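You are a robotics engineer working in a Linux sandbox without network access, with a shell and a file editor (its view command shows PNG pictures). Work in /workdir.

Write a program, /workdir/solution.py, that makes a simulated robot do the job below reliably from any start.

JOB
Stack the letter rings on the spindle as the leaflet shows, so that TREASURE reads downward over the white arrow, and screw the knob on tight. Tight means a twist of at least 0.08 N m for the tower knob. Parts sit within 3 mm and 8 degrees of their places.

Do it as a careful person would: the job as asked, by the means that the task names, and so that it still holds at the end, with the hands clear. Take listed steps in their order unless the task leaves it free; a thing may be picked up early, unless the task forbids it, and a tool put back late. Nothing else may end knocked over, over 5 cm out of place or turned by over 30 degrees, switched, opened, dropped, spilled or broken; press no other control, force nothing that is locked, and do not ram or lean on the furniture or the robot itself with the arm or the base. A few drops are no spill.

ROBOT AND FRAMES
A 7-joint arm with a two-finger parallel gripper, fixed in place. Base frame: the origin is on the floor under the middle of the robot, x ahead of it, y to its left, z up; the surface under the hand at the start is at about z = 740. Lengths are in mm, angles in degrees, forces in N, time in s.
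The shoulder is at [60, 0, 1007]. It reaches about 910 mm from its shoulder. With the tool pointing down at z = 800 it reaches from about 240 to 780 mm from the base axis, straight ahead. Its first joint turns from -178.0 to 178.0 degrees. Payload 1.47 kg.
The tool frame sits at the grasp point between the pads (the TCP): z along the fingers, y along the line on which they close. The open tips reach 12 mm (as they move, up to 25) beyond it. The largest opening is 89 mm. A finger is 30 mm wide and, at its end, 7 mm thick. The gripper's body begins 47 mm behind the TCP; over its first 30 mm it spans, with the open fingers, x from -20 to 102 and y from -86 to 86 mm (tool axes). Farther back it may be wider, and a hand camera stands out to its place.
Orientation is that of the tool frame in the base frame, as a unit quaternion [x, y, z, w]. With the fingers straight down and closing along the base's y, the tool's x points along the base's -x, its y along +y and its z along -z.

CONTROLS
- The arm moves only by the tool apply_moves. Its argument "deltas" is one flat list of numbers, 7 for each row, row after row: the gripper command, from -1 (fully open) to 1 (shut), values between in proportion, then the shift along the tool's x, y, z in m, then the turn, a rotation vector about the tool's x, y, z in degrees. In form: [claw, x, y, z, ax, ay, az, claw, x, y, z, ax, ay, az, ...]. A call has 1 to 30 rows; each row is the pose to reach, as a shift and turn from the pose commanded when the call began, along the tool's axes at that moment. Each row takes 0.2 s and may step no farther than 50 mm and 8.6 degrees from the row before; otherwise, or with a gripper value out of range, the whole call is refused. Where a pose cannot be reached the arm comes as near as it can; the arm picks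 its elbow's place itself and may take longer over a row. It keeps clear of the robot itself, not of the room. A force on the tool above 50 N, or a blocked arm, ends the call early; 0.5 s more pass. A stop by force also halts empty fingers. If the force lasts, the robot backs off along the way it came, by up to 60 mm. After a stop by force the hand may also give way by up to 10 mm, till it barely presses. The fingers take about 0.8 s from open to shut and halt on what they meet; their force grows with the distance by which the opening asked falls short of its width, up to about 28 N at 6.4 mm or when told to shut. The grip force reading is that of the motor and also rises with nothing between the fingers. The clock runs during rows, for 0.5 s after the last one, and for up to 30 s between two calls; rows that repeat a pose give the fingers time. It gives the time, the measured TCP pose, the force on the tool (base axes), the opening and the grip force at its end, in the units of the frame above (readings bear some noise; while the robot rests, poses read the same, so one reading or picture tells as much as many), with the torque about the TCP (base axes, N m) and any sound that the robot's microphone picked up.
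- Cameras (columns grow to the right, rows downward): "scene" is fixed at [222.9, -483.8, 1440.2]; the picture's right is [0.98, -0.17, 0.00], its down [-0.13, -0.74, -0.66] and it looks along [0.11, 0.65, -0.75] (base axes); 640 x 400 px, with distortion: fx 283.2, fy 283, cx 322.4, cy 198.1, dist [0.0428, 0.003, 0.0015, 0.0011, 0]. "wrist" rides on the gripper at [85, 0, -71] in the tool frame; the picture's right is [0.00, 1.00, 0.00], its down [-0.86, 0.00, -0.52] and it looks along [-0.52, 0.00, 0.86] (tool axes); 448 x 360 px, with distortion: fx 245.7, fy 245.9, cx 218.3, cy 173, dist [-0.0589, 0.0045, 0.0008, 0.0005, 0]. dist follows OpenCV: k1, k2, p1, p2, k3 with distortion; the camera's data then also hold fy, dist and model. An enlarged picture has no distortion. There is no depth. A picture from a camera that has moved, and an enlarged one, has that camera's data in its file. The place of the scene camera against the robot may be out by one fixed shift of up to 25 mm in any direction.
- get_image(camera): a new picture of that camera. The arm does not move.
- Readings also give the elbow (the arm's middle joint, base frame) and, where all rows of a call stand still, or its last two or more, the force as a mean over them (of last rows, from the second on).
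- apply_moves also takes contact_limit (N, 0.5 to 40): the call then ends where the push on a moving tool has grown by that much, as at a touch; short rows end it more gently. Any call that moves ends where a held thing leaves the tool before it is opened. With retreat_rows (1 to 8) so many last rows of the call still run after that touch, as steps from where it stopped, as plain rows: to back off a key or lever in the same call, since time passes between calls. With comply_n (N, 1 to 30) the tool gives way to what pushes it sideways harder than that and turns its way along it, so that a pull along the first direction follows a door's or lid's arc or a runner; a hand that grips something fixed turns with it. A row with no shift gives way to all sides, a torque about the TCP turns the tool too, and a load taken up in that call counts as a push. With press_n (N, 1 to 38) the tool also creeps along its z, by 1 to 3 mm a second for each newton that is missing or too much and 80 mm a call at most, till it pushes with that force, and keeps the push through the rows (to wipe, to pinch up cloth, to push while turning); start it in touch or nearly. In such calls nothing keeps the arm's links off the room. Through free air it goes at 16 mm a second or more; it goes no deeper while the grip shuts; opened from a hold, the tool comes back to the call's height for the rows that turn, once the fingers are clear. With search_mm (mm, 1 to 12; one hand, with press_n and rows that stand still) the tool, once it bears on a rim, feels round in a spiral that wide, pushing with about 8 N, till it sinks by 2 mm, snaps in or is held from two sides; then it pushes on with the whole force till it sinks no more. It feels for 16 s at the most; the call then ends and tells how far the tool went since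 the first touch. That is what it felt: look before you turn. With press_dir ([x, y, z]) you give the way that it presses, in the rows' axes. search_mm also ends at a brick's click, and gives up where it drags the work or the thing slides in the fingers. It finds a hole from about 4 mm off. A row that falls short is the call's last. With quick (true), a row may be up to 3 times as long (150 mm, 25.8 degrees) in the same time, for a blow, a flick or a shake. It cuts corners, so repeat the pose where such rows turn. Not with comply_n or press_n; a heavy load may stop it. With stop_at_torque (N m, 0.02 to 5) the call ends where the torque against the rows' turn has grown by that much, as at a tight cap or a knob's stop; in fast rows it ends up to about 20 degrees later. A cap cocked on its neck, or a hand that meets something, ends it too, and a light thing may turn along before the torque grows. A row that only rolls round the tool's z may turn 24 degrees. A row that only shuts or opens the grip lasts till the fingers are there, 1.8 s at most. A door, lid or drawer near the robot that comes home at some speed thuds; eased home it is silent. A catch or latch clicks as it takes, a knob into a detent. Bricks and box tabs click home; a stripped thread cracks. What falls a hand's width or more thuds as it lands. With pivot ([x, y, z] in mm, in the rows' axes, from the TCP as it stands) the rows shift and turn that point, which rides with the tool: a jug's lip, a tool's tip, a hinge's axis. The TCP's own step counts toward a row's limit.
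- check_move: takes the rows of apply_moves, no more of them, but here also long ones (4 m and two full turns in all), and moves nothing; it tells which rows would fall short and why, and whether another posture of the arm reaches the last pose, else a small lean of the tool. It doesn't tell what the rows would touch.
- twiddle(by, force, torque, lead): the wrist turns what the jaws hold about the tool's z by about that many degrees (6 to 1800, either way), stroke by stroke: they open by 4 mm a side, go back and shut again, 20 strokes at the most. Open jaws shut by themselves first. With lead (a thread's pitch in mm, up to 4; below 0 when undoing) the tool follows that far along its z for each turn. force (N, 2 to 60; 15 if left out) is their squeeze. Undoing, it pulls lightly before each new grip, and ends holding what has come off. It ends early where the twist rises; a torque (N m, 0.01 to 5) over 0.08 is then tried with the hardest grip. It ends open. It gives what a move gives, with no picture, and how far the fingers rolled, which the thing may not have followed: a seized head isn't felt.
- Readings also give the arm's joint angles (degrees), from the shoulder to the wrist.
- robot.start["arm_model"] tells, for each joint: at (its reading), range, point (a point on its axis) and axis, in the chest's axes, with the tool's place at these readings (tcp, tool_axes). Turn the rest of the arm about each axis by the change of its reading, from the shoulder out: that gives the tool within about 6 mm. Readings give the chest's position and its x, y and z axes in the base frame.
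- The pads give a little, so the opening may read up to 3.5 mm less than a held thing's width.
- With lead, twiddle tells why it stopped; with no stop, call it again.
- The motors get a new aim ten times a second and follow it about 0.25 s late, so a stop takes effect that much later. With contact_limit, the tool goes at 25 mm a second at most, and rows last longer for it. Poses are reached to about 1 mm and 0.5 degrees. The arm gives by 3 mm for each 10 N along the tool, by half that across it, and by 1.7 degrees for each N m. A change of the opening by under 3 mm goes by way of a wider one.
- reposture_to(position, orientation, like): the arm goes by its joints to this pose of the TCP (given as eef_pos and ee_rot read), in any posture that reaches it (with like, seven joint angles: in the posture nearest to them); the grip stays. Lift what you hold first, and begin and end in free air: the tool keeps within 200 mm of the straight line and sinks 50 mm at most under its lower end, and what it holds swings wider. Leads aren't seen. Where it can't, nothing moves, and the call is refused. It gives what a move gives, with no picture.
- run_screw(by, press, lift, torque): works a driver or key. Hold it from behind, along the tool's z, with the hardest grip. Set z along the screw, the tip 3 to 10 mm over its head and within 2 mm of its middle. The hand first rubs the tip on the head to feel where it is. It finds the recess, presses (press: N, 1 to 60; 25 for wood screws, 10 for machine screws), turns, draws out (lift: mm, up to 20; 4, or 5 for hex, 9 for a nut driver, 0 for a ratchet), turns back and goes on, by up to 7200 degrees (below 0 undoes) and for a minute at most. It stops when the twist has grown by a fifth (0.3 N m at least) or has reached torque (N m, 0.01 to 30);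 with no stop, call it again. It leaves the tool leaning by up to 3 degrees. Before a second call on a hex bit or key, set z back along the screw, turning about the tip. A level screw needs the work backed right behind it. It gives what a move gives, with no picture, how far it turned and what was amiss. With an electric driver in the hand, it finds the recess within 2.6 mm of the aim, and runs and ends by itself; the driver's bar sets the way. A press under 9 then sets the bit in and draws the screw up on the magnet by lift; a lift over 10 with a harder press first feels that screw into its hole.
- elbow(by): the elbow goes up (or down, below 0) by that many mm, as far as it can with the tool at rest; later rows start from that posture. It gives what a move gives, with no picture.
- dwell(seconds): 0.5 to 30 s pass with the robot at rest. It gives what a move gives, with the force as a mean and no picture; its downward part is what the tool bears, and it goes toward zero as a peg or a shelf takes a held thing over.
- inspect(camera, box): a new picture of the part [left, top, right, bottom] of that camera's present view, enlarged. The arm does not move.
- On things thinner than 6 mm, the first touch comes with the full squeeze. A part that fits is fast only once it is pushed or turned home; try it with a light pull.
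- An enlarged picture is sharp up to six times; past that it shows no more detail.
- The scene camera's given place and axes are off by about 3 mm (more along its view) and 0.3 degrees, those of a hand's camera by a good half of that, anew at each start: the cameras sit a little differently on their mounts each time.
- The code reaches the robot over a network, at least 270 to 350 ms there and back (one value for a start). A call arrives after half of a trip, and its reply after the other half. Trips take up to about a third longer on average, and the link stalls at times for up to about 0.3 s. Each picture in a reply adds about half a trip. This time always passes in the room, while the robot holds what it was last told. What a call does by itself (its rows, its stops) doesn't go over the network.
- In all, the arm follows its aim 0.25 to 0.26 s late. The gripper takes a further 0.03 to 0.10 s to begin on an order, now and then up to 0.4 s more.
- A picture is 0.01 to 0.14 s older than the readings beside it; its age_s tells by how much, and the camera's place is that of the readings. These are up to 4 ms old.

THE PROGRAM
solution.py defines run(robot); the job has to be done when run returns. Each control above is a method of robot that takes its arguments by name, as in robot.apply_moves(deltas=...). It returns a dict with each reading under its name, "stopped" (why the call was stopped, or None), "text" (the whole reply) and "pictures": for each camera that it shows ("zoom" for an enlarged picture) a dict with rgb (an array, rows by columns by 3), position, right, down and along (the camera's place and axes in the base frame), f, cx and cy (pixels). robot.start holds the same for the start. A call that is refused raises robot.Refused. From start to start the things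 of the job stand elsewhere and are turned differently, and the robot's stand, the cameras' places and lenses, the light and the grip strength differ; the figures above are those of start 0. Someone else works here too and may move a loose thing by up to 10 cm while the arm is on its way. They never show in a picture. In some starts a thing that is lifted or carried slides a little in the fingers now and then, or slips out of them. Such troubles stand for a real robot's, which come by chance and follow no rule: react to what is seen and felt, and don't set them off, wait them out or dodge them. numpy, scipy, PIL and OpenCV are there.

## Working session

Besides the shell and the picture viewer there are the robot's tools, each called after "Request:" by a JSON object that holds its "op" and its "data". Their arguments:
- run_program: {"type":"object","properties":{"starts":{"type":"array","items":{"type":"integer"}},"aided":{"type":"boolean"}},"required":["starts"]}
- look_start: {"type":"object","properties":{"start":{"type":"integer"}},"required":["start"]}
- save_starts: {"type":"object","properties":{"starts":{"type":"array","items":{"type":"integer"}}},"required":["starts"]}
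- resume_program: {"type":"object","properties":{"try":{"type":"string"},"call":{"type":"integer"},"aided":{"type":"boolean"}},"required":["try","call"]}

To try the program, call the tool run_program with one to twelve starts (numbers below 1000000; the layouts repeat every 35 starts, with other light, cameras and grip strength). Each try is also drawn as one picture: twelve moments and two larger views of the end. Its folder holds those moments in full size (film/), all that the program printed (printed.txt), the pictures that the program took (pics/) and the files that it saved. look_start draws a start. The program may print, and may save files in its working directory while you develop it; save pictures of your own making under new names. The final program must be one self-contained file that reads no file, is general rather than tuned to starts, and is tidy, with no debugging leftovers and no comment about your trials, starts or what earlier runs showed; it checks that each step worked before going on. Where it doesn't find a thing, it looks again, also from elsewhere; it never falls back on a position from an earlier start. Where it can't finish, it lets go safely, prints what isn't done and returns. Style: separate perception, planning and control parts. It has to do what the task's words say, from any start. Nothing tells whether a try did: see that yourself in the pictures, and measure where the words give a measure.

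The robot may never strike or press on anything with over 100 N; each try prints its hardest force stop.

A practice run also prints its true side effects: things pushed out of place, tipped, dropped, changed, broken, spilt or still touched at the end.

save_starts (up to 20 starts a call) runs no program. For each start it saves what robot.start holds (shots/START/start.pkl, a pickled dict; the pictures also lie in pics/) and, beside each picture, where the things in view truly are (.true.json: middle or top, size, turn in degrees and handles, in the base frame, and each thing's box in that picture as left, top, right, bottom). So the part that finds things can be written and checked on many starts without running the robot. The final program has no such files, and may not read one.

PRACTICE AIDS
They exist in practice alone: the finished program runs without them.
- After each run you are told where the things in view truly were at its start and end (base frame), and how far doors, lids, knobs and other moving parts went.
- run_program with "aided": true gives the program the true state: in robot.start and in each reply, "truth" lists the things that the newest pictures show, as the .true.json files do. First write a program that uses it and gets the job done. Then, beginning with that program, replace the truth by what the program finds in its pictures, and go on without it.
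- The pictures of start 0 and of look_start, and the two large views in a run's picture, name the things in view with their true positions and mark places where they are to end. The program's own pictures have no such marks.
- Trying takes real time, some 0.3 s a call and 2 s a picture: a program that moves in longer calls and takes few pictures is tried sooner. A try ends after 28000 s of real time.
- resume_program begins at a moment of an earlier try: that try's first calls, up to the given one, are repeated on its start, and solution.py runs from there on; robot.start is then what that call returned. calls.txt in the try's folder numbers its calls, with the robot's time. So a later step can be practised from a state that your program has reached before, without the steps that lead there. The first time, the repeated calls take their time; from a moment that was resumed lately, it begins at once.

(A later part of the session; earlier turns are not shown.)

```bash
cd /workdir; cat src/5_job.py
```

```text
# =====================================================================================================================
# The job
# =====================================================================================================================

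TRIES = 14
HEADING_TOLERANCE = 2.5
THREAD_START = SPINDLE_TOP + KNOB_HEIGHT / 2 - 2.0  # the height of the knob's middle as its thread takes
THREAD_TURN = (1500.0, 2800.0)  # how far the knob turns from there till it is seated
TIGHT = 0.15  # well over the 0.08 N m that counts as tight


@dataclass
class Load:
    """What the hand holds, and the stance in which it can be set down on the table."""

    name: str
    resting: Stance


class Job:
    def __init__(self, robot):
        self.robot = robot
        self.arm, self.eye = Arm(robot), Eye(robot)
        self.scene = Scene()
        self.planner = Planner(self.scene, Kinematics(robot.start))
        self.middle = None
        self.load = None
        self.last_grip = None
        self.last_seen = {}
        self.look_alikes = []
        self.tower_checked = False
        self.screwed = 0.0

    def run(self):
        scene = self.scene
        try:
            self.persist("look over the table", self.survey)
            self.persist("calibrate the hand's camera", self.calibrate)
            for count in range(1, len(RINGS) + 1):
                self.persist(f"stack the {scene.order[count - 1]} ring", self.stack_rings, count)
            self.persist("screw the knob on", self.screw_knob_on)
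        except Unfinished as trouble:
            missing = [*list(scene.order or RINGS)[scene.stacked:], KNOB]
            print(f"Not finished: could not {trouble}. Not in place: {', '.join(missing)}.")
        else:
            print(f"Done: {WORD} stands over the arrow and the knob is tight.")
        self.withdraw()

    def persist(self, what, step, *arguments):
        """Repeat a step till it reports that its aim is reached."""
        for _ in range(TRIES):
            try:
                if step(*arguments):
                    return
            except (Setback, self.robot.Refused) as trouble:
                print(f"Setback while trying to {what}: {trouble}")
                self.recover()
        raise Unfinished(what)

    def recover(self):
        """Put down what the hand still holds, get it up and clear, and prefer another grip from now on."""
        if self.last_grip:
            self.planner.tried.append(self.last_grip)
        self.last_grip, self.tower_checked = None, False
        for action in (self.arm.rest, self.put_back, self.put_down_here, self.let_go, self.rise):
            try:
                action()
            except (Setback, self.robot.Refused) as trouble:
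                print(f"Setback while clearing the hand: {trouble}")

    def withdraw(self):
        try:
            self.travel(rest_stance(self.arm.stance.point))
        except (Setback, self.robot.Refused) as trouble:
            print(f"The hand stays where it is: {trouble}")

    # ---- Getting about -----------------------------------------------------------------------------------------------

    def rise(self):
        stance = self.arm.stance
        if stance.point[2] < TRAVEL_Z - 3:
            self.arm.move(stance.at_height(TRAVEL_Z), step=25)

    def untwist(self):
        """Take the hand up to a rest stance, and give the arm its plain posture there."""
        arm, rest = self.arm, rest_stance(self.arm.stance.point)
        self.rise()
        way = self.planner.route(arm.stance, rest)
        if way is None or not self.planner.joints_allow(arm.joints, way):
            way = arm.stance.way_to(arm.stance.at_height(SURVEY_Z))
        stopped = arm.follow(way)
        if stopped and arm.stance.point[2] < TRAVEL_Z + 50:
            raise Setback(stopped)
        arm.reposture(rest, rest_posture(rest))

    def open_way(self, plan):
        """The way that plan(start) gives, if the joints allow it; else None. Untwists the arm where that helps."""
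        arm, rest = self.arm, rest_stance(self.arm.stance.point)
        for start, joints in ((arm.stance, arm.joints), (rest, rest_posture(rest))):
            way = plan(start)
            if way is not None and self.planner.joints_allow(joints, way):
                if start is rest:
                    self.untwist()
                return plan(arm.stance)
        return None

    def visit(self, goal):
        """Go to a stance, or to above it if it is a low one. False if there is no way."""
        load = self.load and self.load.name
        if not load or self.scene.on_spindle(Pose(self.arm.stance.point)):
            self.rise()
        way = self.open_way(lambda start: self.planner.route(start, goal, load))
        if way is not None:
            self.arm.move_along(way)
        return way is not None

    def travel(self, goal):
        if not self.visit(goal):
            raise Setback("there is no free way for the hand")

    def hover_over(self, point, z=TRAVEL_Z):
        """Bring the camera over this point. False if there is no way."""
        return any(self.visit(stance.at_height(z)) for stance in self.planner.views_of(point, self.arm.swivel)[:6])

    # ---- Looking -----------------------------------------------------------------------------------------------------

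    def survey(self):
        scene_view = View(self.robot.get_image(camera="scene")["pictures"]["scene"])
        middle = middle_of_work(scene_view)
        self.middle = self.arm.stance.point if middle is None else middle
        self.find(LEAFLET, BASE, *RINGS, KNOB)
        return True

    def find(self, *names):
        """Look from one stance after another for those of the named things whose places aren't known."""
        def missing():
            return [name for name in names if not self.scene.has(name)]

        if not missing():
            return
        self.arm.width = WIDE_OPEN
        if missing()[0] in self.last_seen and self.hover_over(self.last_seen[missing()[0]].p, TRAVEL_Z + 90):
            self.look_for(missing())
        for stance in self.planner.survey_views(self.middle):
            if missing() and self.visit(stance):
                self.look_for(missing())
        if missing():
            self.look_alikes.clear()
            raise Setback("not found: " + ", ".join(missing()))

    def look_for(self, names):
        """Enter into the scene those of the named things that show from where the hand is."""
        scene, view = self.scene, self.eye.view()
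        if LEAFLET in names:
            scene.leaflet, scene.order = read_leaflet(view) or (None, [])
        places = likely_places(view, [name for name in names if name != LEAFLET])
        for score, name, point in sorted(((score, name, point) for name in places for score, point in places[name]),
                                         key=lambda place: -place[0]):
            taken = any(level_distance(point, pose.p) < 20 for pose in scene.loose.values())
            if scene.has(name) or score < 0.66 or taken or scene.hides(view.camera.p, point):
                continue
            if name == BASE:
                guess = Pose.level([*point[:2], TABLE_Z + BASE_HEIGHT], self.last_seen.get(BASE, Pose(point)).heading)
                scene.base, _ = read_base(self.eye.close_up(view, guess.p, 110), guess, scene.stacked, reach=24)
            else:
                self.read_loose(view, name, Pose([*point[:2], TABLE_Z + size_of(name)[1] / 2]), reach=16)
        for name in names:
            if name != BASE and name in self.last_seen and not scene.has(name):
                self.look_for_fallen(view, name)

    def look_for_fallen(self, view, name):
        """Take a closer look at those patches of this thing's colour that are nearest to where it was lost."""
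        lost_at = self.last_seen[name].p
        points = [point for point in patches_of(view, name) if not self.scene.hides(view.camera.p, point)
                  and level_distance(point, lost_at) < 450
                  and not any(other == name and level_distance(point, p) < 20 for other, p in self.look_alikes)]
        for point in sorted(points, key=lambda point: level_distance(point, lost_at))[:2]:
            if self.examine(name, point):
                return
            self.look_alikes.append((name, point))

    def note(self, name, pose):
        """Enter a ring or the knob into the scene, or strike it out if it has no pose."""
        self.scene.loose.pop(name, None)
        if pose is not None:
            self.scene.loose[name] = self.last_seen[name] = pose
        return pose

    def read_loose(self, view, name, guess, reach=10, freedom=LYING, spin=180):
        """Measure a ring or the knob that lies face up near the guess."""
        close = self.eye.close_up(view, guess.p, RING_RADIUS + reach + 4)
        return self.note(name, read_knob(close, guess, reach) if name == KNOB
                         else read_ring(close, name, guess, freedom, reach, spin))

    def examine(self, name, point):
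        """Look from above and from the sides at how a thing lies near this point. False if it isn't there."""
        self.note(name, None)
        self.arm.width = WIDE_OPEN
        if not self.hover_over(point):
            return False
        view = self.eye.view()
        point = min([p for p in patches_of(view, name) if level_distance(p, point) < 40] or [point],
                    key=lambda p: level_distance(p, point))
        views = [self.eye.close_up(view, point, 50)]
        for stance in self.planner.views_round(point):
            if self.visit(stance):
                views.append(self.eye.close_up(self.eye.view(), point, 50))
        pose = read_fallen(views, name, point, self.last_seen[name].R[:, 2]) if len(views) > 1 else None
        if self.note(name, pose) is not None and self.scene.lies_well(name) and not self.scene.on_spindle(pose):
            guess = Pose([*pose.p[:2], TABLE_Z + size_of(name)[1] / 2])
            self.note(name, read_knob(views[0], guess) if name == KNOB else read_ring(views[0], name, guess))
        return self.scene.has(name)

    def calibrate(self):
        """Find how the camera really sits on the hand, by looking at one ring from several sides."""
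        self.find(*RINGS)
        name = min(RINGS, key=lambda n: abs(level_distance(self.scene.loose[n].p, SHOULDER) - 480)
                   - 100 * len(self.planner.calibration_views(self.scene.loose[n].p)))
        ring, sightings = self.scene.loose[name], []
        for stance in self.planner.calibration_views(ring.p):
            if self.visit(stance):
                close = self.eye.close_up(self.eye.view(), ring.p, 38)
                sightings.append((close, read_ring(close, name, ring, spin=9)))
        sightings = [(close, pose) for close, pose in sightings if pose is not None]
        result = calibrate_mount(name, sightings) if len(sightings) >= 4 else None
        if result is None:
            self.note(name, None)
            raise Setback(f"the views of the {name} ring don't agree")
        self.eye.mount = result[0]
        self.note(name, result[1])
        return True

    def measure_base(self):
        """Look straight down on the base, to know where its spindle stands and where its arrow points.

        The rings may hide the arrow; that does no harm while the base has kept its heading."""
        scene = self.scene
        self.find(BASE)
        for stance in self.planner.views_of(scene.base.p, self.arm.swivel)[:8]:
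            if not self.visit(stance):
                continue
            view, known = self.eye.view(), scene.base
            scene.base, arrow = read_base(self.eye.close_up(view, known.p, 90), known, scene.stacked + 1, reach=16)
            if scene.base is None:
                break
            turned = BASE not in self.last_seen or abs(wrap(scene.base.heading - self.last_seen[BASE].heading)) > 30
            if level_distance(scene.base.p, stance.point) < 12 and (arrow or not turned):
                self.last_seen[BASE] = scene.base
                return view
        raise Setback("the base doesn't show clearly")

    def check_tower(self):
        """Measure the base, and see which ring lies uppermost on the spindle and whether it is seated."""
        if self.tower_checked:
            return
        scene, view = self.scene, self.measure_base()
        self.tower_checked = True
        if self.screwed:
            return
        for name in scene.order[max(scene.stacked - 1, 0):scene.stacked + 1][::-1]:
            ring = None if scene.has(name) and not scene.on_spindle(scene.loose[name]) else self.ring_on_spindle(view, name)
            if ring is not None:
                level = scene.order.index(name)
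                seated = scene.is_seated(name, ring, HEADING_TOLERANCE + (level < scene.stacked))
                scene.stacked = level + seated
                self.note(name, None if seated else ring)
                return

    def ring_on_spindle(self, view, name):
        """This ring's pose if it lies on its seat or hangs above it; else None."""
        seat, top = self.scene.seat(name), self.scene.base([0, 0, SPINDLE_TOP + RING_HEIGHT])
        close = self.eye.close_up(view, top, 32)
        for z in np.arange(seat.p[2], top[2], 12.0):
            ring = read_ring(close, name, Pose([*seat.p[:2], z]), LOOSE, reach=6)
            if ring is not None and self.scene.on_spindle(ring):
                return Pose.level([*ring.p[:2], seat.p[2]], ring.heading) if ring.p[2] < seat.p[2] + 3 else ring
        return None

    # ---- Taking and setting down -------------------------------------------------------------------------------------

    def choose(self, name, moves):
        """The first of these (grip, release) pairs that has a free way which the arm's joints allow."""
        self.rise()
        if self.arm.twisted:
            self.untwist()
        for grip, release in moves:
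            if self.open_way(lambda start: self.planner.whole_way(start, name, grip, release)):
                self.last_grip = grip
                return grip, release
        self.note(name, None)
        raise Setback("no grip is in reach")

    def take(self, name, grip):
        """Come down on a thing, watching it on the way, and grip it. False if it isn't as planned any more."""
        arm, scene, planned = self.arm, self.scene, self.scene.loose[name]
        threaded, watched = scene.on_spindle(planned), scene.lies_well(name)
        arm.width = open_width(name)
        self.travel(grip)
        for height in (0.7,) if threaded else (32.0, 0.0):
            stance = grip.at_height(grip.point[2] + height)
            arm.rest()
            if watched:
                thing = self.read_loose(self.eye.view(), name, planned, freedom=LOOSE if threaded else LYING, spin=30)
                if thing is None:
                    raise Setback(f"the {name} is not where it was")
                twist = 0.0 if name == KNOB else wrap(thing.heading - planned.heading)
                if level_distance(thing.p, planned.p) > (4 if name == KNOB else 6) or abs(twist) > 5:
                    return False
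                if name != KNOB:
                    stance = Stance.facing([*thing.p[:2], stance.point[2]], grip.heading + twist, grip.lean)
                    arm.move(stance.at_height(arm.stance.point[2]))
            if arm.feel_to(stance, 5) and arm.stance.point[2] > stance.point[2] + 2.5:
                scene.loose.clear()
                raise Setback("the hand touched something on its way down")
        self.note(name, None)
        self.load = Load(name, stance)
        arm.grip(0.0)
        if not self.holds():
            raise Setback(f"the fingers closed to {arm.opening:.0f} mm")
        if threaded:
            self.load.resting = replace(stance, point=scene.vacated[-1])
        return True

    def holds(self):
        width = 2 * size_of(self.load.name)[0]
        return width - 5 < self.arm.opening < width + 2

    def let_go(self):
        if self.load:
            self.last_seen[self.load.name] = Pose(self.arm.stance.point)
            self.arm.grip(open_width(self.load.name))
            self.load = None

    def set_down(self, stance):
        self.travel(stance)
        self.arm.rest()
        self.arm.feel_to(stance, 5)
        self.let_go()

    def hangs_free(self):
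        """Whether the hand holds something that neither the table nor the spindle would keep in place."""
        point = self.arm.stance.point
        if not self.load or not self.holds():
            return False
        if self.load.name == KNOB and self.screwed:
            return False
        if self.load.name != KNOB and self.scene.on_spindle(Pose(point)):
            return point[2] > self.scene.base.p[2] + SPINDLE_TOP
        return point[2] > self.load.resting.point[2] + 3

    def put_back(self):
        if self.hangs_free():
            self.set_down(self.load.resting)

    def put_down_here(self):
        if self.hangs_free():
            self.arm.feel_to(self.arm.stance.at_height(self.load.resting.point[2]), 4)

    def shift(self, name, moves):
        """Take a thing by the best of these moves. If that leads to the spindle, give it back; else finish it."""
        thing = self.scene.loose[name]
        grip, release = self.choose(name, moves)
        if not self.take(name, grip):
            return None
        if self.scene.on_spindle(Pose(release.point)):
            return grip, release
        self.load.resting = release
        self.set_down(release)
        self.last_seen[name] = release.tool * grip.tool.inverse() * thing
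        self.examine(name, self.last_seen[name].p)
        return None

    def carry_to_spindle(self, release):
        """Bring what is held over the spindle, checking on the way that the tower stands where it stood."""
        scene = self.scene
        self.travel(self.planner.base_view(release))
        view = self.eye.view()
        if scene.stacked:
            top = scene.order[scene.stacked - 1]
            expected = scene.seat(top)
            seen = read_ring(self.eye.close_up(view, expected.p, 36), top, expected, reach=6, spin=9)
        else:
            expected = scene.base
            seen, _ = read_base(self.eye.close_up(view, expected.p, 90), expected, 0)
        if seen is None or level_distance(seen.p, expected.p) > 2.5 or abs(wrap(seen.heading - expected.heading)) > 5:
            raise Setback("the tower is not as it was")
        self.travel(release)
        self.arm.rest()

    # ---- Rings -------------------------------------------------------------------------------------------------------

    def stack_rings(self, count):
        """One move toward a stack of this many rings. True once they are seen to be seated."""
        scene = self.scene
        self.check_tower()
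        if scene.stacked < count:
            self.find(*scene.order[scene.stacked:], KNOB)
            self.move_ring(scene.order[scene.stacked])
            self.check_tower()
        return scene.stacked >= count

    def move_ring(self, name):
        """Take a ring to its seat, or first to where it lies face up and handy."""
        scene, ring, seat = self.scene, self.scene.loose[name], self.scene.seat(name)
        move = self.shift(name, self.planner.ring_moves(name) if scene.lies_well(name)
                          else self.planner.righting_moves(name))
        if move is None:
            return
        grip, release = move
        self.tower_checked = False
        if not scene.on_spindle(ring):
            scene.vacated.append(ring.p)
        if scene.on_spindle(ring) and ring.p[2] < seat.p[2] + 3:
            self.turn_on_spindle(name, release)
        else:
            short = wrap(seat.heading - ring.heading - release.heading + grip.heading)
            self.carry_to_spindle(release)
            self.thread_on(name, seat.moved(0, -short * UP))
        self.let_go()

    def stance_to_seat(self, name, seat):
        """The stance that puts the ring on this seat, as the camera sees it lie in the fingers."""
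        arm, stance = self.arm, self.arm.stance
        guess = Pose(stance.point)
        ring = read_ring(self.eye.close_up(self.eye.view(), guess.p, 38), name, guess, LOOSE, reach=12)
        if ring is None:
            raise Setback("the ring doesn't show in the hand")
        exact = Stance.of(seat * ring.inverse() * arm.tool, arm.swivel)
        lean = exact.lean if abs(exact.lean - stance.lean) > 2 else stance.lean
        lean = np.clip(lean, *DEEP_LEANS) if self.scene.is_deep(name) else lean
        if abs(lean - exact.lean) > 3 or abs(lean - stance.lean) > 12:
            raise Setback("the ring has tilted in the fingers")
        return Stance.facing(seat.p, exact.heading, lean).holding_at(arm.tool.inverse()(ring.p), name)[0]

    def thread_on(self, name, seat):
        """Lower the held ring over the spindle to this seat."""
        arm = self.arm
        for _ in range(3):
            goal = self.stance_to_seat(name, seat)
            on_base = goal.point[2] - seat.p[2] + self.scene.base.p[2] + RING_HEIGHT / 2
            arm.move(goal.at_height(on_base + SPINDLE_TOP + 10))
            if self.find_shaft(goal, on_base + SHAFT_TOP) and self.lower_ring(goal, seat):
                return
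            self.rise()
            arm.rest()
        raise Setback("the ring doesn't go over the spindle")

    def find_shaft(self, goal, shoulder):
        """Get the ring's close bore past the thread and over the shaft's shoulder, feeling round for it if need be."""
        arm, bears = self.arm, False
        if arm.feel_to(goal.at_height(shoulder + 5), 5):
            return False
        for _ in range(4):
            before = arm.stance.point[2]
            arm.press_down(4, **({"search_mm": 3} if bears else {}))
            if arm.stance.point[2] < shoulder - 3:
                return True
            bears = arm.stance.point[2] > before - 0.7
        return False

    def lower_ring(self, goal, seat):
        """Lower the ring along the shaft, with the fingertips above the ring below. True if it has come down."""
        arm = self.arm
        fingertips = goal.tool(hand_points(2 * RING_RADIUS))[:, 2].min()
        lowest = goal.point[2] + max(0.0, seat.p[2] - RING_HEIGHT / 2 + 0.8 - fingertips)
        for _ in range(4):
            if arm.stance.point[2] < lowest + 1.5:
                break
            arm.feel_to(arm.stance.at_height(lowest), 9)
        return arm.stance.point[2] < lowest + 5

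    def turn_on_spindle(self, name, release):
        """Turn the held ring round the spindle, just clear of the ring below, and seat it."""
        arm, taken = self.arm, self.arm.stance
        goal = Stance.facing([*taken.point[:2], release.point[2] + 0.7], release.heading, release.lean)
        arm.move(taken.at_height(taken.point[2] + 2.5), step=5)
        arm.move(goal.at_height(taken.point[2] + 2.5), angle_step=4)
        self.lower_ring(goal, self.scene.seat(name))

    # ---- Knob --------------------------------------------------------------------------------------------------------

    def screw_knob_on(self):
        """One move of the knob: to where it stands upright and handy, onto the thread, or home. True once it is tight."""
        if not self.stack_rings(len(RINGS)):
            return False
        if not self.screwed:
            self.move_knob()
            return False
        self.grip_started_knob()
        self.run_down()
        self.tighten()
        self.let_go()
        return True

    def move_knob(self):
        scene = self.scene
        self.find(KNOB)
        if not self.examine(KNOB, scene.loose[KNOB].p):
            raise Setback("the knob is not where it was")
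        move = self.shift(KNOB, self.planner.knob_moves() if scene.lies_well(KNOB) else self.planner.righting_moves(KNOB))
        if move is not None:
            self.tower_checked = False
            self.carry_to_spindle(move[1])
            self.start_thread()
            self.let_go()

    def knob_in_hand(self):
        """How far the held knob seems to lie from the middle of the fingers."""
        stance = self.arm.stance
        sides = stance.heading + np.r_[-50:51:4, 130:231:4]
        knob = read_knob(self.eye.close_up(self.eye.view(), stance.point, 30), Pose(stance.point), 8, sides)
        return np.inf if knob is None else level_distance(knob.p, stance.point)

    def start_thread(self):
        """Set the held knob on the spindle's end, give it a first stroke, and try it with a light pull."""
        arm, seat = self.arm, Stance(self.scene.base([0, 0, THREAD_START]), STROKE_SWIVEL)
        self.travel(seat)
        arm.rest()
        if self.knob_in_hand() > 3.5:
            raise Setback("the knob has moved in the fingers")
        arm.move(seat.at_height(seat.point[2] + 9))
        unloaded = arm.wrench(3)[0]
        if not arm.feel_to(seat.at_height(seat.point[2] - 5), 3):
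            raise Setback("the knob doesn't meet the spindle")
        arm.press_down(4)
        if arm.stance.point[2] > seat.point[2] + 0.5:
            arm.press_down(4, search_mm=5)
        angle, stopped = arm.roll(2 * STROKE_SWIVEL, 12, THREAD_LEAD, stop_at_torque=0.12)
        if stopped:
            arm.roll(-angle, 12, THREAD_LEAD)
            raise Setback(f"the knob doesn't turn freely: {stopped}")
        if not self.resists_pull(unloaded):
            raise Setback("the knob's thread hasn't taken")
        self.screwed = angle

    def resists_pull(self, unloaded):
        """Whether the held knob resists a light pull; unloaded is the force that reads in free air."""
        arm, start = self.arm, self.arm.stance
        for rise in np.arange(1.0, 8.0):
            arm.move(start.at_height(start.point[2] + rise))
            if arm.wrench(2)[0] < unloaded - 2:
                arm.move(start.at_height(start.point[2] + rise - 1))
                return True
        return False

    def grip_started_knob(self):
        arm = self.arm
        grip = Stance(self.scene.base([0, 0, THREAD_START - self.screwed / 360 * THREAD_LEAD]), STROKE_SWIVEL)
        arm.width = open_width(KNOB)
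        if not self.open_way(lambda start: self.planner.stroke_way(start, grip)):
            raise Setback("the wrist can't turn freely over the spindle")
        self.travel(grip)
        arm.rest()
        if arm.feel_to(grip, 5):
            raise Setback("the hand touched something on its way down")
        self.load = Load(KNOB, grip)
        self.close_on_knob()

    def close_on_knob(self):
        self.arm.grip(0.0)
        if not self.holds():
            self.screwed = 0.0
            raise Setback("the knob is not on the spindle")

    def grip_anew(self):
        self.arm.grip(42.0)
        self.arm.roll(self.arm.swivel - STROKE_SWIVEL, 22)
        self.close_on_knob()

    def run_down(self):
        """Screw the knob down stroke by stroke, more slowly near the end, till the torque rises."""
        arm = self.arm
        while self.screwed < THREAD_TURN[1]:
            step, torque = (22, 0.1) if self.screwed < THREAD_TURN[0] else (10, 0.06)
            angle, stopped = arm.roll(arm.swivel + STROKE_SWIVEL, step, THREAD_LEAD, stop_at_torque=torque)
            self.screwed += angle
            if stopped and "torque" not in stopped:
                raise Setback(stopped)
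            if stopped and self.screwed > THREAD_TURN[0]:
                return
            if stopped and self.torque_after(5) > 0.06:
                raise Setback("the knob jams before it is down")
            if arm.swivel < 20 - STROKE_SWIVEL:
                self.grip_anew()
        self.screwed = THREAD_TURN[0]
        raise Setback("the knob turns without getting tight")

    def torque_after(self, angle):
        """Turn the knob a little farther, and tell the torque with which it resists."""
        self.arm.roll(angle, 1.5)
        return self.arm.wrench(5)[1]

    def tighten(self):
        """Turn in small steps till the torque is reached, pressing down so that the loose base doesn't turn along."""
        arm = self.arm
        if arm.swivel < 80 - STROKE_SWIVEL:
            self.grip_anew()
        arm.move(arm.stance.at_height(arm.stance.point[2] - 2.5))
        if not any(self.torque_after(2) >= TIGHT for _ in range(28)):
            raise Setback("the knob doesn't get tight")


def run(robot):
    Job(robot).run()
```

```bash
cd /workdir; cat src/3_planning.py
```

```text
# =====================================================================================================================
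# Planning
# =====================================================================================================================

SHOULDER = np.array([60.0, 0.0, 1007.0])
WRIST_BACK, WRIST_ASIDE = 247.0, 76.0  # the wrist's centre, from the TCP
STRETCH_RANGE = (215.0, 645.0)  # from the shoulder to the wrist's centre
SWIVEL_LIMIT = 160.0
STROKE_SWIVEL = 140.0  # a stroke on the knob leads from this swivel to its opposite
FOREARM_LENGTH, FOREARM_RADIUS = 330.0, 50.0
FOREARM_BULGE = 65.0  # toward the wrist, the forearm swings out to one side by this much

# With this lean the spindle passes between the gripper's body and its camera, so a ring can be lowered all the way.
LEAN = 40.0
LEANS = (LEAN, 30.0, 20.0, 0.0)
DEEP_LEANS = (38.0, 52.0)
UPRIGHT_DEPTH = 62.0  # how far below the spindle's top a hand with less lean can hold a ring's middle
LEAN_RANGE = (-30.0, 60.0)  # beyond these the camera or the gripper's body comes too near the table
TRAVEL_Z = TABLE_Z + BASE_HEIGHT + SPINDLE_TOP + 25
SURVEY_Z = TABLE_Z + 320
CARRY_Z = TABLE_Z + 50  # what is carried clears the loose things and has not far to fall
WIDE_OPEN = 88.9


@dataclass
class Scene:
    """What is known of the things. A thing that is held, stacked or lost is not among the loose ones."""

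    loose: dict = field(default_factory=dict)
    base: Pose = None
    leaflet: Pose = None
    order: list = field(default_factory=list)
    stacked: int = 0
    vacated: list = field(default_factory=list)

    def has(self, name):
        return {BASE: self.base, LEAFLET: self.leaflet}.get(name, self.loose.get(name)) is not None

    def seat(self, name):
        """Where this ring is to end: at its level on the spindle, with its letter of the word over the arrow."""
        level = self.order.index(name)
        letter = RINGS[name][1].index(WORD[-1 - level])
        return self.base * Pose.level(UP * RING_HEIGHT * (level + 0.5), -letter * LETTER_PITCH)

    def on_spindle(self, pose):
        return self.base is not None and level_distance(pose.p, self.base.p) < 6

    def hides(self, eye, point):
        """Whether the line of sight to this point ends on the leaflet or well beyond its edge."""
        if self.leaflet is None:
            return False
        back, side, up = self.leaflet.inverse()(np.linspace(point, eye, 60)).T
        covered = (back > LEAFLET_SLOPE * up) & (np.abs(side) < LEAFLET_HALF) & (up < LEAFLET_HEIGHT)
        return back[0] > 80 or covered.any()

    def is_deep(self, name):
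        """Whether this ring's seat lies so far down the spindle that the hand has to lean fully."""
        return self.seat(name).p[2] < self.base.p[2] + SPINDLE_TOP - UPRIGHT_DEPTH

    def is_seated(self, name, ring, tolerance):
        seat = self.seat(name)
        return (self.on_spindle(ring) and abs(ring.p[2] - seat.p[2]) < 3
                and abs(wrap(ring.heading - seat.heading)) < tolerance)

    def lies_well(self, name):
        """Whether this loose thing is face up: flat on the table, or a ring on the spindle."""
        pose = self.loose[name]
        if name != KNOB and self.on_spindle(pose):
            return pose.tilt < 30
        return pose.tilt < 8 and pose.p[2] < TABLE_Z + size_of(name)[1] / 2 + 3

    def room_for(self, name):
        """Free places on the table, the handiest first: where things have lain, and halfway between things."""
        others = [pose.p for other, pose in self.loose.items() if other != name]
        known = [*others, self.loose[name].p, *self.vacated]
        places = []
        for place in ((a + b) / 2 for a, b in itertools.combinations_with_replacement(known, 2)):
            room = min([level_distance(place, self.base.p) - 50, *(level_distance(place, p) for p in others)])
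            if room > 70:
                places.append((abs(level_distance(place, SHOULDER) - 460) / 2 - min(room, 130), place))
        return [place for place, in best_first(places)]


def bearing(point):
    return heading_of(np.asarray(point) - SHOULDER)


def round_shoulder(radius, heading, z):
    return SHOULDER * [1, 1, 0] + toward(heading) * radius + UP * z


@dataclass(frozen=True)
class Stance:
    """A pose of the hand, given by the point at which it holds a thing.

    swivel is the heading of the camera's side against the direction away from the shoulder, and
    lean is how far the fingers point to that side instead of straight down."""

    point: np.ndarray
    swivel: float = 0.0
    lean: float = 0.0

    @classmethod
    def facing(cls, point, heading, lean):
        return cls(np.array(point, float), wrap(heading - bearing(point)), lean)

    @classmethod
    def of(cls, tool, swivel_near):
        heading = heading_of(np.cross(UP, tool.R[:, 1]))
        lean = float(np.degrees(np.arctan2(tool.R[2, 0], -tool.R[2, 2])))
        point = tool(cls.grip_offset(lean))
        return cls(point, swivel_near + wrap(heading - bearing(point) - swivel_near), lean)

    @staticmethod
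    def grip_offset(lean):
        return np.array([-11 * np.clip(lean / 20, -1, 1), 0, 18.5 + abs(lean) / LEAN])

    @property
    def heading(self):
        return bearing(self.point) + self.swivel

    @property
    def tool(self):
        axes = turn(self.heading * UP) @ turn([0, -self.lean, 0]) @ np.diag([1.0, -1.0, -1.0])
        return Pose(self.point - axes @ self.grip_offset(self.lean), axes)

    def at_height(self, z):
        return replace(self, point=np.array([*self.point[:2], z]))

    def holding_at(self, offset, name):
        """This stance, shifted to hold its point at that place of the tool's frame, with the fingers above the table.

        Also tells by how much the fingers had to be raised."""
        point = self.point + self.tool.R @ (self.grip_offset(self.lean) - offset)
        tips = Stance.facing(point, self.heading, self.lean).tool(hand_points(2 * size_of(name)[0]))[:, 2].min()
        raised = max(0.0, TABLE_Z + 1.2 - tips)
        return Stance.facing(point + UP * raised, self.heading, self.lean), raised

    def way_to(self, other, step=35.0, angle_step=7.0):
        """The stances on the way to another one, along an arc round the shoulder."""
        ends = np.array([[level_distance(s.point, SHOULDER), bearing(s.point), s.point[2], s.swivel, s.lean]
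                         for s in (self, other)])
        radius, sweep, rise, swivel, lean = ends[1] - ends[0]
        length = np.linalg.norm([radius, np.radians(sweep) * ends[:, 0].max(), rise])
        count = int(np.ceil(max(length / step, np.hypot(sweep + swivel, lean) / angle_step, 1)))
        return [Stance(round_shoulder(*v[:3]), *v[3:]) for v in np.linspace(*ends, count + 1)[1:]]


def ways_through(stances, **steps):
    return [s for a, b in zip(stances, stances[1:]) for s in a.way_to(b, **steps)]


def strokes_at(stance):
    """The stances of winding the wrist back and of one stroke on the knob."""
    return ways_through([stance, replace(stance, swivel=STROKE_SWIVEL), replace(stance, swivel=-STROKE_SWIVEL)])


def open_width(name):
    return 50.0 if name == KNOB else 64.0


@functools.cache
def hand_points(opening):
    """Points that fill the hand and the wrist, in the tool's frame."""
    gap = opening / 2
    tip = np.interp(opening, [30, 48, 64, 89], [24.6, 22.9, 19.9, 12.0])
    halves = [((-15, 15), (gap, gap + 8), (tip - 20, tip), 5), ((-15, 15), (gap, gap + 20), (-20, tip - 20), 10),
              ((-20, 20), (0, 84), (-80, -22), 10), ((-38, 38), (0, 52), (-150, -47), 12),
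              ((-56, -32), (0, 17), (-121, -85), 12), ((72, 107), (0, 22), (-100, -66), 10),
              ((35, 85), (0, 8), (-130, -85), 10), ((-60, 60), (0, 60), (-310, -150), 30)]
    points = np.vstack([np.stack(np.meshgrid(*[np.linspace(a, b, int(np.ceil((b - a) / step)) + 1) for a, b in spans]),
                                 axis=-1).reshape(-1, 3) for *spans, step in halves])
    return np.vstack([points, points * [1, -1, 1]])


def stretch(tool):
    """The distance from the shoulder to the wrist's centre that this tool pose needs."""
    span = (tool([0, 0, -WRIST_BACK]) - SHOULDER) @ tool.R
    return float(np.hypot(span[2], np.hypot(span[0], span[1]) - WRIST_ASIDE))


class Kinematics:
    """The arm's joints. They follow the hand by the least motion, so a posture depends on the way that led to it."""

    def __init__(self, start):
        model, chest = start["arm_model"], Pose(start["chest position"], np.transpose(start["chest axes"]))
        self.given, self.limits = np.array(model["at"]), np.array(model["range"])
        self.points, self.axes = chest(model["point"]), np.array(model["axis"]) @ chest.R.T
        self.tool = chest * Pose(model["tcp"], np.transpose(model["tool_axes"]))

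    def links(self, joints):
        """The tool's pose in this posture, and a point and the direction of each joint's axis."""
        turns = turn(self.axes * (joints - self.given)[:, None])
        frame, points, axes = Pose([0, 0, 0]), [], []
        for point, axis, R in zip(self.points, self.axes, turns):
            points.append(frame(point))
            axes.append(frame.R @ axis)
            frame = frame * Pose(point - R @ point, R)
        return frame * self.tool, np.array(points), np.array(axes)

    def step(self, joints, goal):
        """The posture that takes the tool to a nearby pose; None if it strains."""
        for _ in range(12):
            tool, points, axes = self.links(joints)
            error = np.r_[(goal.p - tool.p) / 1000, Rotation.from_matrix(goal.R @ tool.R.T).as_rotvec()]
            if np.linalg.norm(error) < 2e-3:
                return joints
            effect = np.vstack([np.cross(axes, tool.p - points).T / 1000, axes.T])
            change = np.degrees(effect.T @ np.linalg.solve(effect @ effect.T + 1e-4 * np.eye(6), error))
            joints = joints + change * min(1, 15 / np.abs(change).max())
        return None

    def forearm(self, joints):
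        """The middles of balls that cover the elbow and the forearm."""
        _, points, axes = self.links(joints)
        core = np.linspace(points[4], points[4] - FOREARM_LENGTH * axes[4], 9)
        elbow = np.linspace(points[3] - FOREARM_RADIUS * axes[3], points[3] + FOREARM_RADIUS * axes[3], 3)
        return np.vstack([core, core[:5] - FOREARM_BULGE * axes[5], elbow])

    def spare(self, joints):
        return np.minimum(joints - self.limits[:, 0], self.limits[:, 1] - joints).min()


def rest_stance(point):
    """A stance high above the table, on this point's side, at which the arm may change its posture."""
    return Stance(round_shoulder(450, bearing(point), SURVEY_Z))


def rest_posture(stance):
    """The plain posture, with the elbow up, at a rest stance."""
    return np.array([bearing(stance.point), -5.5, 0.0, 105.0, 0.0, 80.5, 0.0])


class Planner:
    """Chooses grips and ways that are in the arm's reach and clear of the things in the scene."""

    def __init__(self, scene, kinematics):
        self.scene, self.kinematics = scene, kinematics
        self.tried = []

    def clearance(self, points, target=None):
        """The room to spare round these points, leaving out the target: a loose thing, or the base with its spindle."""
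        scene = self.scene

        def from_cylinder(axis, radius, top):
            return np.maximum(np.hypot(*(points[:, :2] - axis[:2]).T) - radius, points[:, 2] - top).min()

        rooms = [from_cylinder(pose.p, size_of(name)[0], pose.p[2] + half_height(name, pose)) - 2
                 for name, pose in scene.loose.items() if name != target and not scene.on_spindle(pose)]
        if scene.base is not None and target != BASE:
            local, foot = scene.base.inverse()(points), scene.base.p
            rooms += [np.maximum(np.abs(local[:, :2]).max(axis=1) - BASE_HALF, local[:, 2]).min() - 2.5,
                      from_cylinder(foot, RING_RADIUS, foot[2] + scene.stacked * RING_HEIGHT) - 5,
                      from_cylinder(foot, SPINDLE_RADIUS, foot[2] + SPINDLE_TOP) - 9]
        if scene.leaflet is not None:
            back, side, up = scene.leaflet.inverse()(points).T
            front = (LEAFLET_SLOPE * up - back) / np.hypot(1, LEAFLET_SLOPE)
            beside = np.minimum(np.abs(side) - LEAFLET_HALF, front + 80)
            rooms.append(np.max([front, beside, up - LEAFLET_HEIGHT], axis=0).min() - 10)
        return min(rooms, default=np.inf)

    def joints_allow(self, joints, way):
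        """Whether, from this posture on, the joints stay off their limits and the forearm clear along this way."""
        least = min(8.0, self.kinematics.spare(joints) - 1)
        for stance in way:
            joints = self.kinematics.step(joints, stance.tool)
            if joints is None:
                return False
            forearm = self.kinematics.forearm(joints)
            room = min(self.clearance(forearm), forearm[:, 2].min() - TABLE_Z - 10)
            if self.kinematics.spare(joints) < least or room < FOREARM_RADIUS:
                return False
        return True

    def cost(self, stances, opening=WIDE_OPEN, target=None):
        """How awkward the worst of these stances is; infinite where one is out of reach or touches something."""
        worst = 0.0
        for stance in stances:
            tool = stance.tool
            reach = stretch(tool)
            spare = min(reach - STRETCH_RANGE[0], STRETCH_RANGE[1] - reach)
            if spare < 0 or abs(stance.swivel) > SWIVEL_LIMIT:
                return np.inf
            room = self.clearance(tool(hand_points(opening)), target)
            if room < 0:
                return np.inf
            worst = max(worst, 3 * np.exp(-spare / 20) + 4 * np.exp(-room / 5) + (stance.swivel / 130) ** 4)
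        return worst

    def column_cost(self, stance, name):
        """The cost of coming straight down to this stance from the height of travel."""
        at_spindle = self.scene.on_spindle(Pose(stance.point))
        heights = np.linspace(stance.point[2], TRAVEL_Z, 2 if at_spindle else 12)
        return self.cost(map(stance.at_height, heights), open_width(name), BASE if at_spindle else name)

    def grip_cost(self, grip, name):
        failures = sum(level_distance(s.point, grip.point) < 15 and abs(s.swivel - grip.swivel) < 20 for s in self.tried)
        return self.column_cost(grip, name) + 8 * failures

    def high_way(self, start, goal):
        """The stances of a free way between two stances at or above the height of travel, or None."""
        bearings = (bearing(start.point) + bearing(goal.point)) / 2
        hubs = [Stance(round_shoulder(500, bearings, z), (start.swivel + goal.swivel) / 2, 20.0)
                for z in (TRAVEL_Z, SURVEY_Z)]
        for corners in ([start, goal], *([start, hub, goal] for hub in hubs)):
            way = ways_through(corners)
            if self.cost(replace(s, swivel=np.clip(s.swivel, -SWIVEL_LIMIT, SWIVEL_LIMIT)) for s in way) < np.inf:
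                return way
        return None

    def route(self, start, goal, load=None):
        """The stances of a free way that ends at or above the goal, or None.

        The named load is kept low over the table till something is in its way."""
        first, last = (s.at_height(max(s.point[2], TRAVEL_Z)) for s in (start, goal))
        way = self.high_way(first, last)
        if way is None:
            return None
        way, low = [first, *way], 0
        if load and start.point[2] < CARRY_Z + 1:
            low = len(list(itertools.takewhile(lambda s: self.carries_low(s, load), way)))
        if low == len(way) and goal.point[2] < CARRY_Z:
            return ways_through([start, *(s.at_height(CARRY_Z) for s in way)])
        while low and self.column_cost(way[low - 1].at_height(CARRY_Z), load) == np.inf:
            low -= 1
        return ways_through([start, *(s.at_height(CARRY_Z) for s in way[:low]), *way[max(low - 1, 0):]])

    def carries_low(self, stance, load):
        stance = stance.at_height(CARRY_Z)
        points = stance.tool(hand_points(open_width(load)))
        return (level_distance(stance.point, self.scene.base.p) > 115 and self.clearance(points, load) > 8
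                and stretch(stance.tool) > STRETCH_RANGE[0])

    def whole_way(self, start, name, grip, release):
        """All stances from the start, over the grip, to the release; None if a part of the way isn't free."""
        stops = [grip, release]
        if self.scene.on_spindle(Pose(release.point)) and not self.scene.on_spindle(Pose(grip.point)):
            stops.insert(1, self.base_view(release))
        way = [start]
        for stop in stops:
            part = self.route(way[-1], stop, None if stop is grip else name)
            if part is None:
                return None
            way += part + part[-1].way_to(stop)
        if name == KNOB and len(stops) > 2:
            return way[1:] + strokes_at(release)
        return way[1:]

    def stroke_way(self, start, grip):
        """All stances from the start to a grip on the started knob and through a stroke, or None."""
        way = self.route(start, grip)
        return way and way + way[-1].way_to(grip) + strokes_at(grip)

    def grips(self, name, leans):
        """The ways to take hold of a loose thing, as (cost, stance)."""
        thing = self.scene.loose[name]
        headings = np.arange(0.0, 360.0, 15.0) if name == KNOB else thing.heading + RING_FLATS
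        for lean in leans:
            for heading in headings:
                grip = Stance.facing(thing.p, heading, lean)
                cost = self.grip_cost(grip, name)
                if cost < np.inf:
                    yield cost, grip

    def ring_moves(self, name):
        """(grip, release) stances that take a ring to its seat, the best first; then those to a handier place.

        Where no grip allows the whole turn, the release comes as near as it can and leaves the rest to a new grip."""
        ring, seat = self.scene.loose[name], self.scene.seat(name)
        release_cost = functools.cache(lambda swivel, lean: self.column_cost(Stance(seat.p, swivel, lean), name))
        moves = []
        for grip_cost, grip in self.grips(name, (LEAN,) if self.scene.is_deep(name) else LEANS):
            exact = Stance.facing(seat.p, grip.heading + seat.heading - ring.heading, grip.lean).swivel
            for swivel in (exact, *np.arange(-150.0, 151.0, 15.0)):
                left = 0 if swivel == exact else 4 + abs(wrap(swivel - exact)) / 30
                cost = grip_cost + release_cost(swivel, grip.lean) + left + abs(swivel - grip.swivel) / 400
                moves.append((cost, grip, Stance(seat.p, swivel, grip.lean)))
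        yield from best_first(moves)[:30]
        if not self.scene.on_spindle(ring):
            yield from self.moves_aside(name)

    def knob_moves(self):
        """(grip, release) stances that take the knob to the spindle with an upright hand, or to a handier place."""
        top = Stance(self.scene.base([0, 0, SPINDLE_TOP + KNOB_HEIGHT / 2]))
        yield from best_first([(cost, grip, top) for cost, grip in self.grips(KNOB, (0.0,))])
        yield from self.moves_aside(KNOB)

    def moves_aside(self, name):
        return self.moves_to_table(name, [(cost, grip, 0.0) for cost, grip in self.grips(name, LEANS)], False)

    def righting_moves(self, name):
        """(grip, release) stances that lay a fallen thing face up; one that is face down is first stood on its edge."""
        thing, (least, most) = self.scene.loose[name], LEAN_RANGE
        face, on_edge = thing.R[:, 2], thing.tilt > 105
        grips = []
        for heading in heading_of(face) + np.arange(0.0, 360.0, 15.0):
            if abs(face @ toward(heading + 90)) > 0.14:
                continue
            slant = np.degrees(np.arctan2(face @ toward(heading), face[2]))
            tips = [np.clip(tip, -90, 90) for tip in wrap(slant - np.array([90, -90] if on_edge else [0])) if abs(tip) < 106]
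            for tip, along, depth in itertools.product(tips, (-11, -6, 0, 6, 10), (20.5, 24)):
                ends = max(least, least - tip), min(most, most - tip)
                for lean in np.linspace(*ends, 1 + int((ends[1] - ends[0]) / 29)):
                    grip, raised = Stance.facing(thing.p, heading, lean).holding_at([along, 0, depth], name)
                    if raised < 2.5:
                        grips.append((self.grip_cost(grip, name) + raised / 2 + abs(along) / 30 + depth / 5, grip, tip))
        return self.moves_to_table(name, grips, on_edge)

    def moves_to_table(self, name, grips, on_edge):
        """(grip, release) stances that set a thing down at a handy place, from (cost, grip, change of lean) choices."""
        middle, (radius, height) = self.scene.loose[name].p, size_of(name)
        z = TABLE_Z + (radius if on_edge else height / 2)
        places = [np.array([*place[:2], z]) for place in self.scene.room_for(name)[:4]]

        def release_of(grip, tip, place, swivel):
            return Stance(place, swivel, grip.lean + tip).holding_at(grip.tool.inverse()(middle), name)

        choices = sorted(((cost + release_of(grip, tip, z * UP, 0.0)[1] / 2, grip, tip) for cost, grip, tip in grips),
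                         key=lambda choice: choice[0])
        moves = []
        for cost, grip, tip in choices[:6]:
            for (rank, place), swivel in itertools.product(enumerate(places), (-90.0, -45.0, 0.0, 45.0, 90.0)):
                release, _ = release_of(grip, tip, place, swivel)
                regrip = self.column_cost(Stance(place, swivel, grip.lean), name) if on_edge else 0.0
                moves.append((cost + self.column_cost(release, name) + regrip + rank / 5, grip, release))
        return best_first(moves)[:30]

    def base_view(self, release):
        """A stance near this release from which the base shows beyond what the hand holds."""
        for share in (1.0, 0.6, 0.3, 0.0):
            heading = bearing(release.point) + share * release.swivel
            stance = Stance.facing(release.point - toward(heading) * (25 + 1.5 * release.lean), heading, release.lean)
            if self.cost([stance.at_height(TRAVEL_Z)]) < np.inf:
                break
        return stance.at_height(TRAVEL_Z)

    def views_of(self, point, swivel_now=0.0):
        """Stances that show this point from close above, the easiest first."""
        stances = [Stance(np.array([*point[:2], TRAVEL_Z]), swivel, lean)
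                   for lean in (LEAN, 25.0, 0.0) for swivel in (swivel_now, 0.0, -45.0, 45.0, -90.0, 90.0)]
        return [s for s, in best_first([(self.cost([s]) + (LEAN - s.lean) / 20 + abs(s.swivel - swivel_now) / 90, s)
                                        for s in stances])]

    def calibration_views(self, point):
        """Stances that show this point from different sides, heights and leans."""
        stances = [Stance(np.array([*point[:2], z]), swivel, lean) for z, swivel, lean in (
            (TRAVEL_Z, -85, LEAN), (SURVEY_Z, -50, 20), (TRAVEL_Z, 0, 0), (SURVEY_Z, 50, 20), (TRAVEL_Z, 85, LEAN))]
        return [s for s in stances if self.cost([s]) < np.inf]

    def views_round(self, point):
        """Stances that show this point aslant: from the left, from the front and from the right."""
        frame = Pose.level([*point[:2], TRAVEL_Z], bearing(point))
        sides = [[Stance.facing(frame([ahead, left, 0]), frame.heading, lean) for lean in leans]
                 for ahead, left, leans in ((-70, 140, (LEAN, 25.0)), (-160, 0, (50.0, 35.0)), (-70, -140, (LEAN, 25.0)))]
        return [free[0] for free in ([s for s in side if self.cost([s]) < np.inf] for side in sides) if free]

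    def survey_views(self, middle):
        """Stances that show the table round this point: first the usual part of it, then farther afield."""
        views = ((480, 0, 60), (480, -18, 38), (480, 18, 38), (420, 0, 20), (520, 0, 68), (580, -35, 45), (580, 35, 45),
                 (420, 40, 25), (420, -40, 25), (500, -65, 45), (500, 65, 45), (520, 25, 68), (520, -25, 68))
        stances = [Stance(round_shoulder(radius, bearing(middle) + sweep, SURVEY_Z), 0.0, lean)
                   for radius, sweep, lean in views]
        return [s for s in stances if self.cost([s]) < np.inf]


def best_first(options):
    """The options of finite cost, sorted and without their cost."""
    return [option[1:] for option in sorted(options, key=lambda option: option[0]) if option[0] < np.inf]
```

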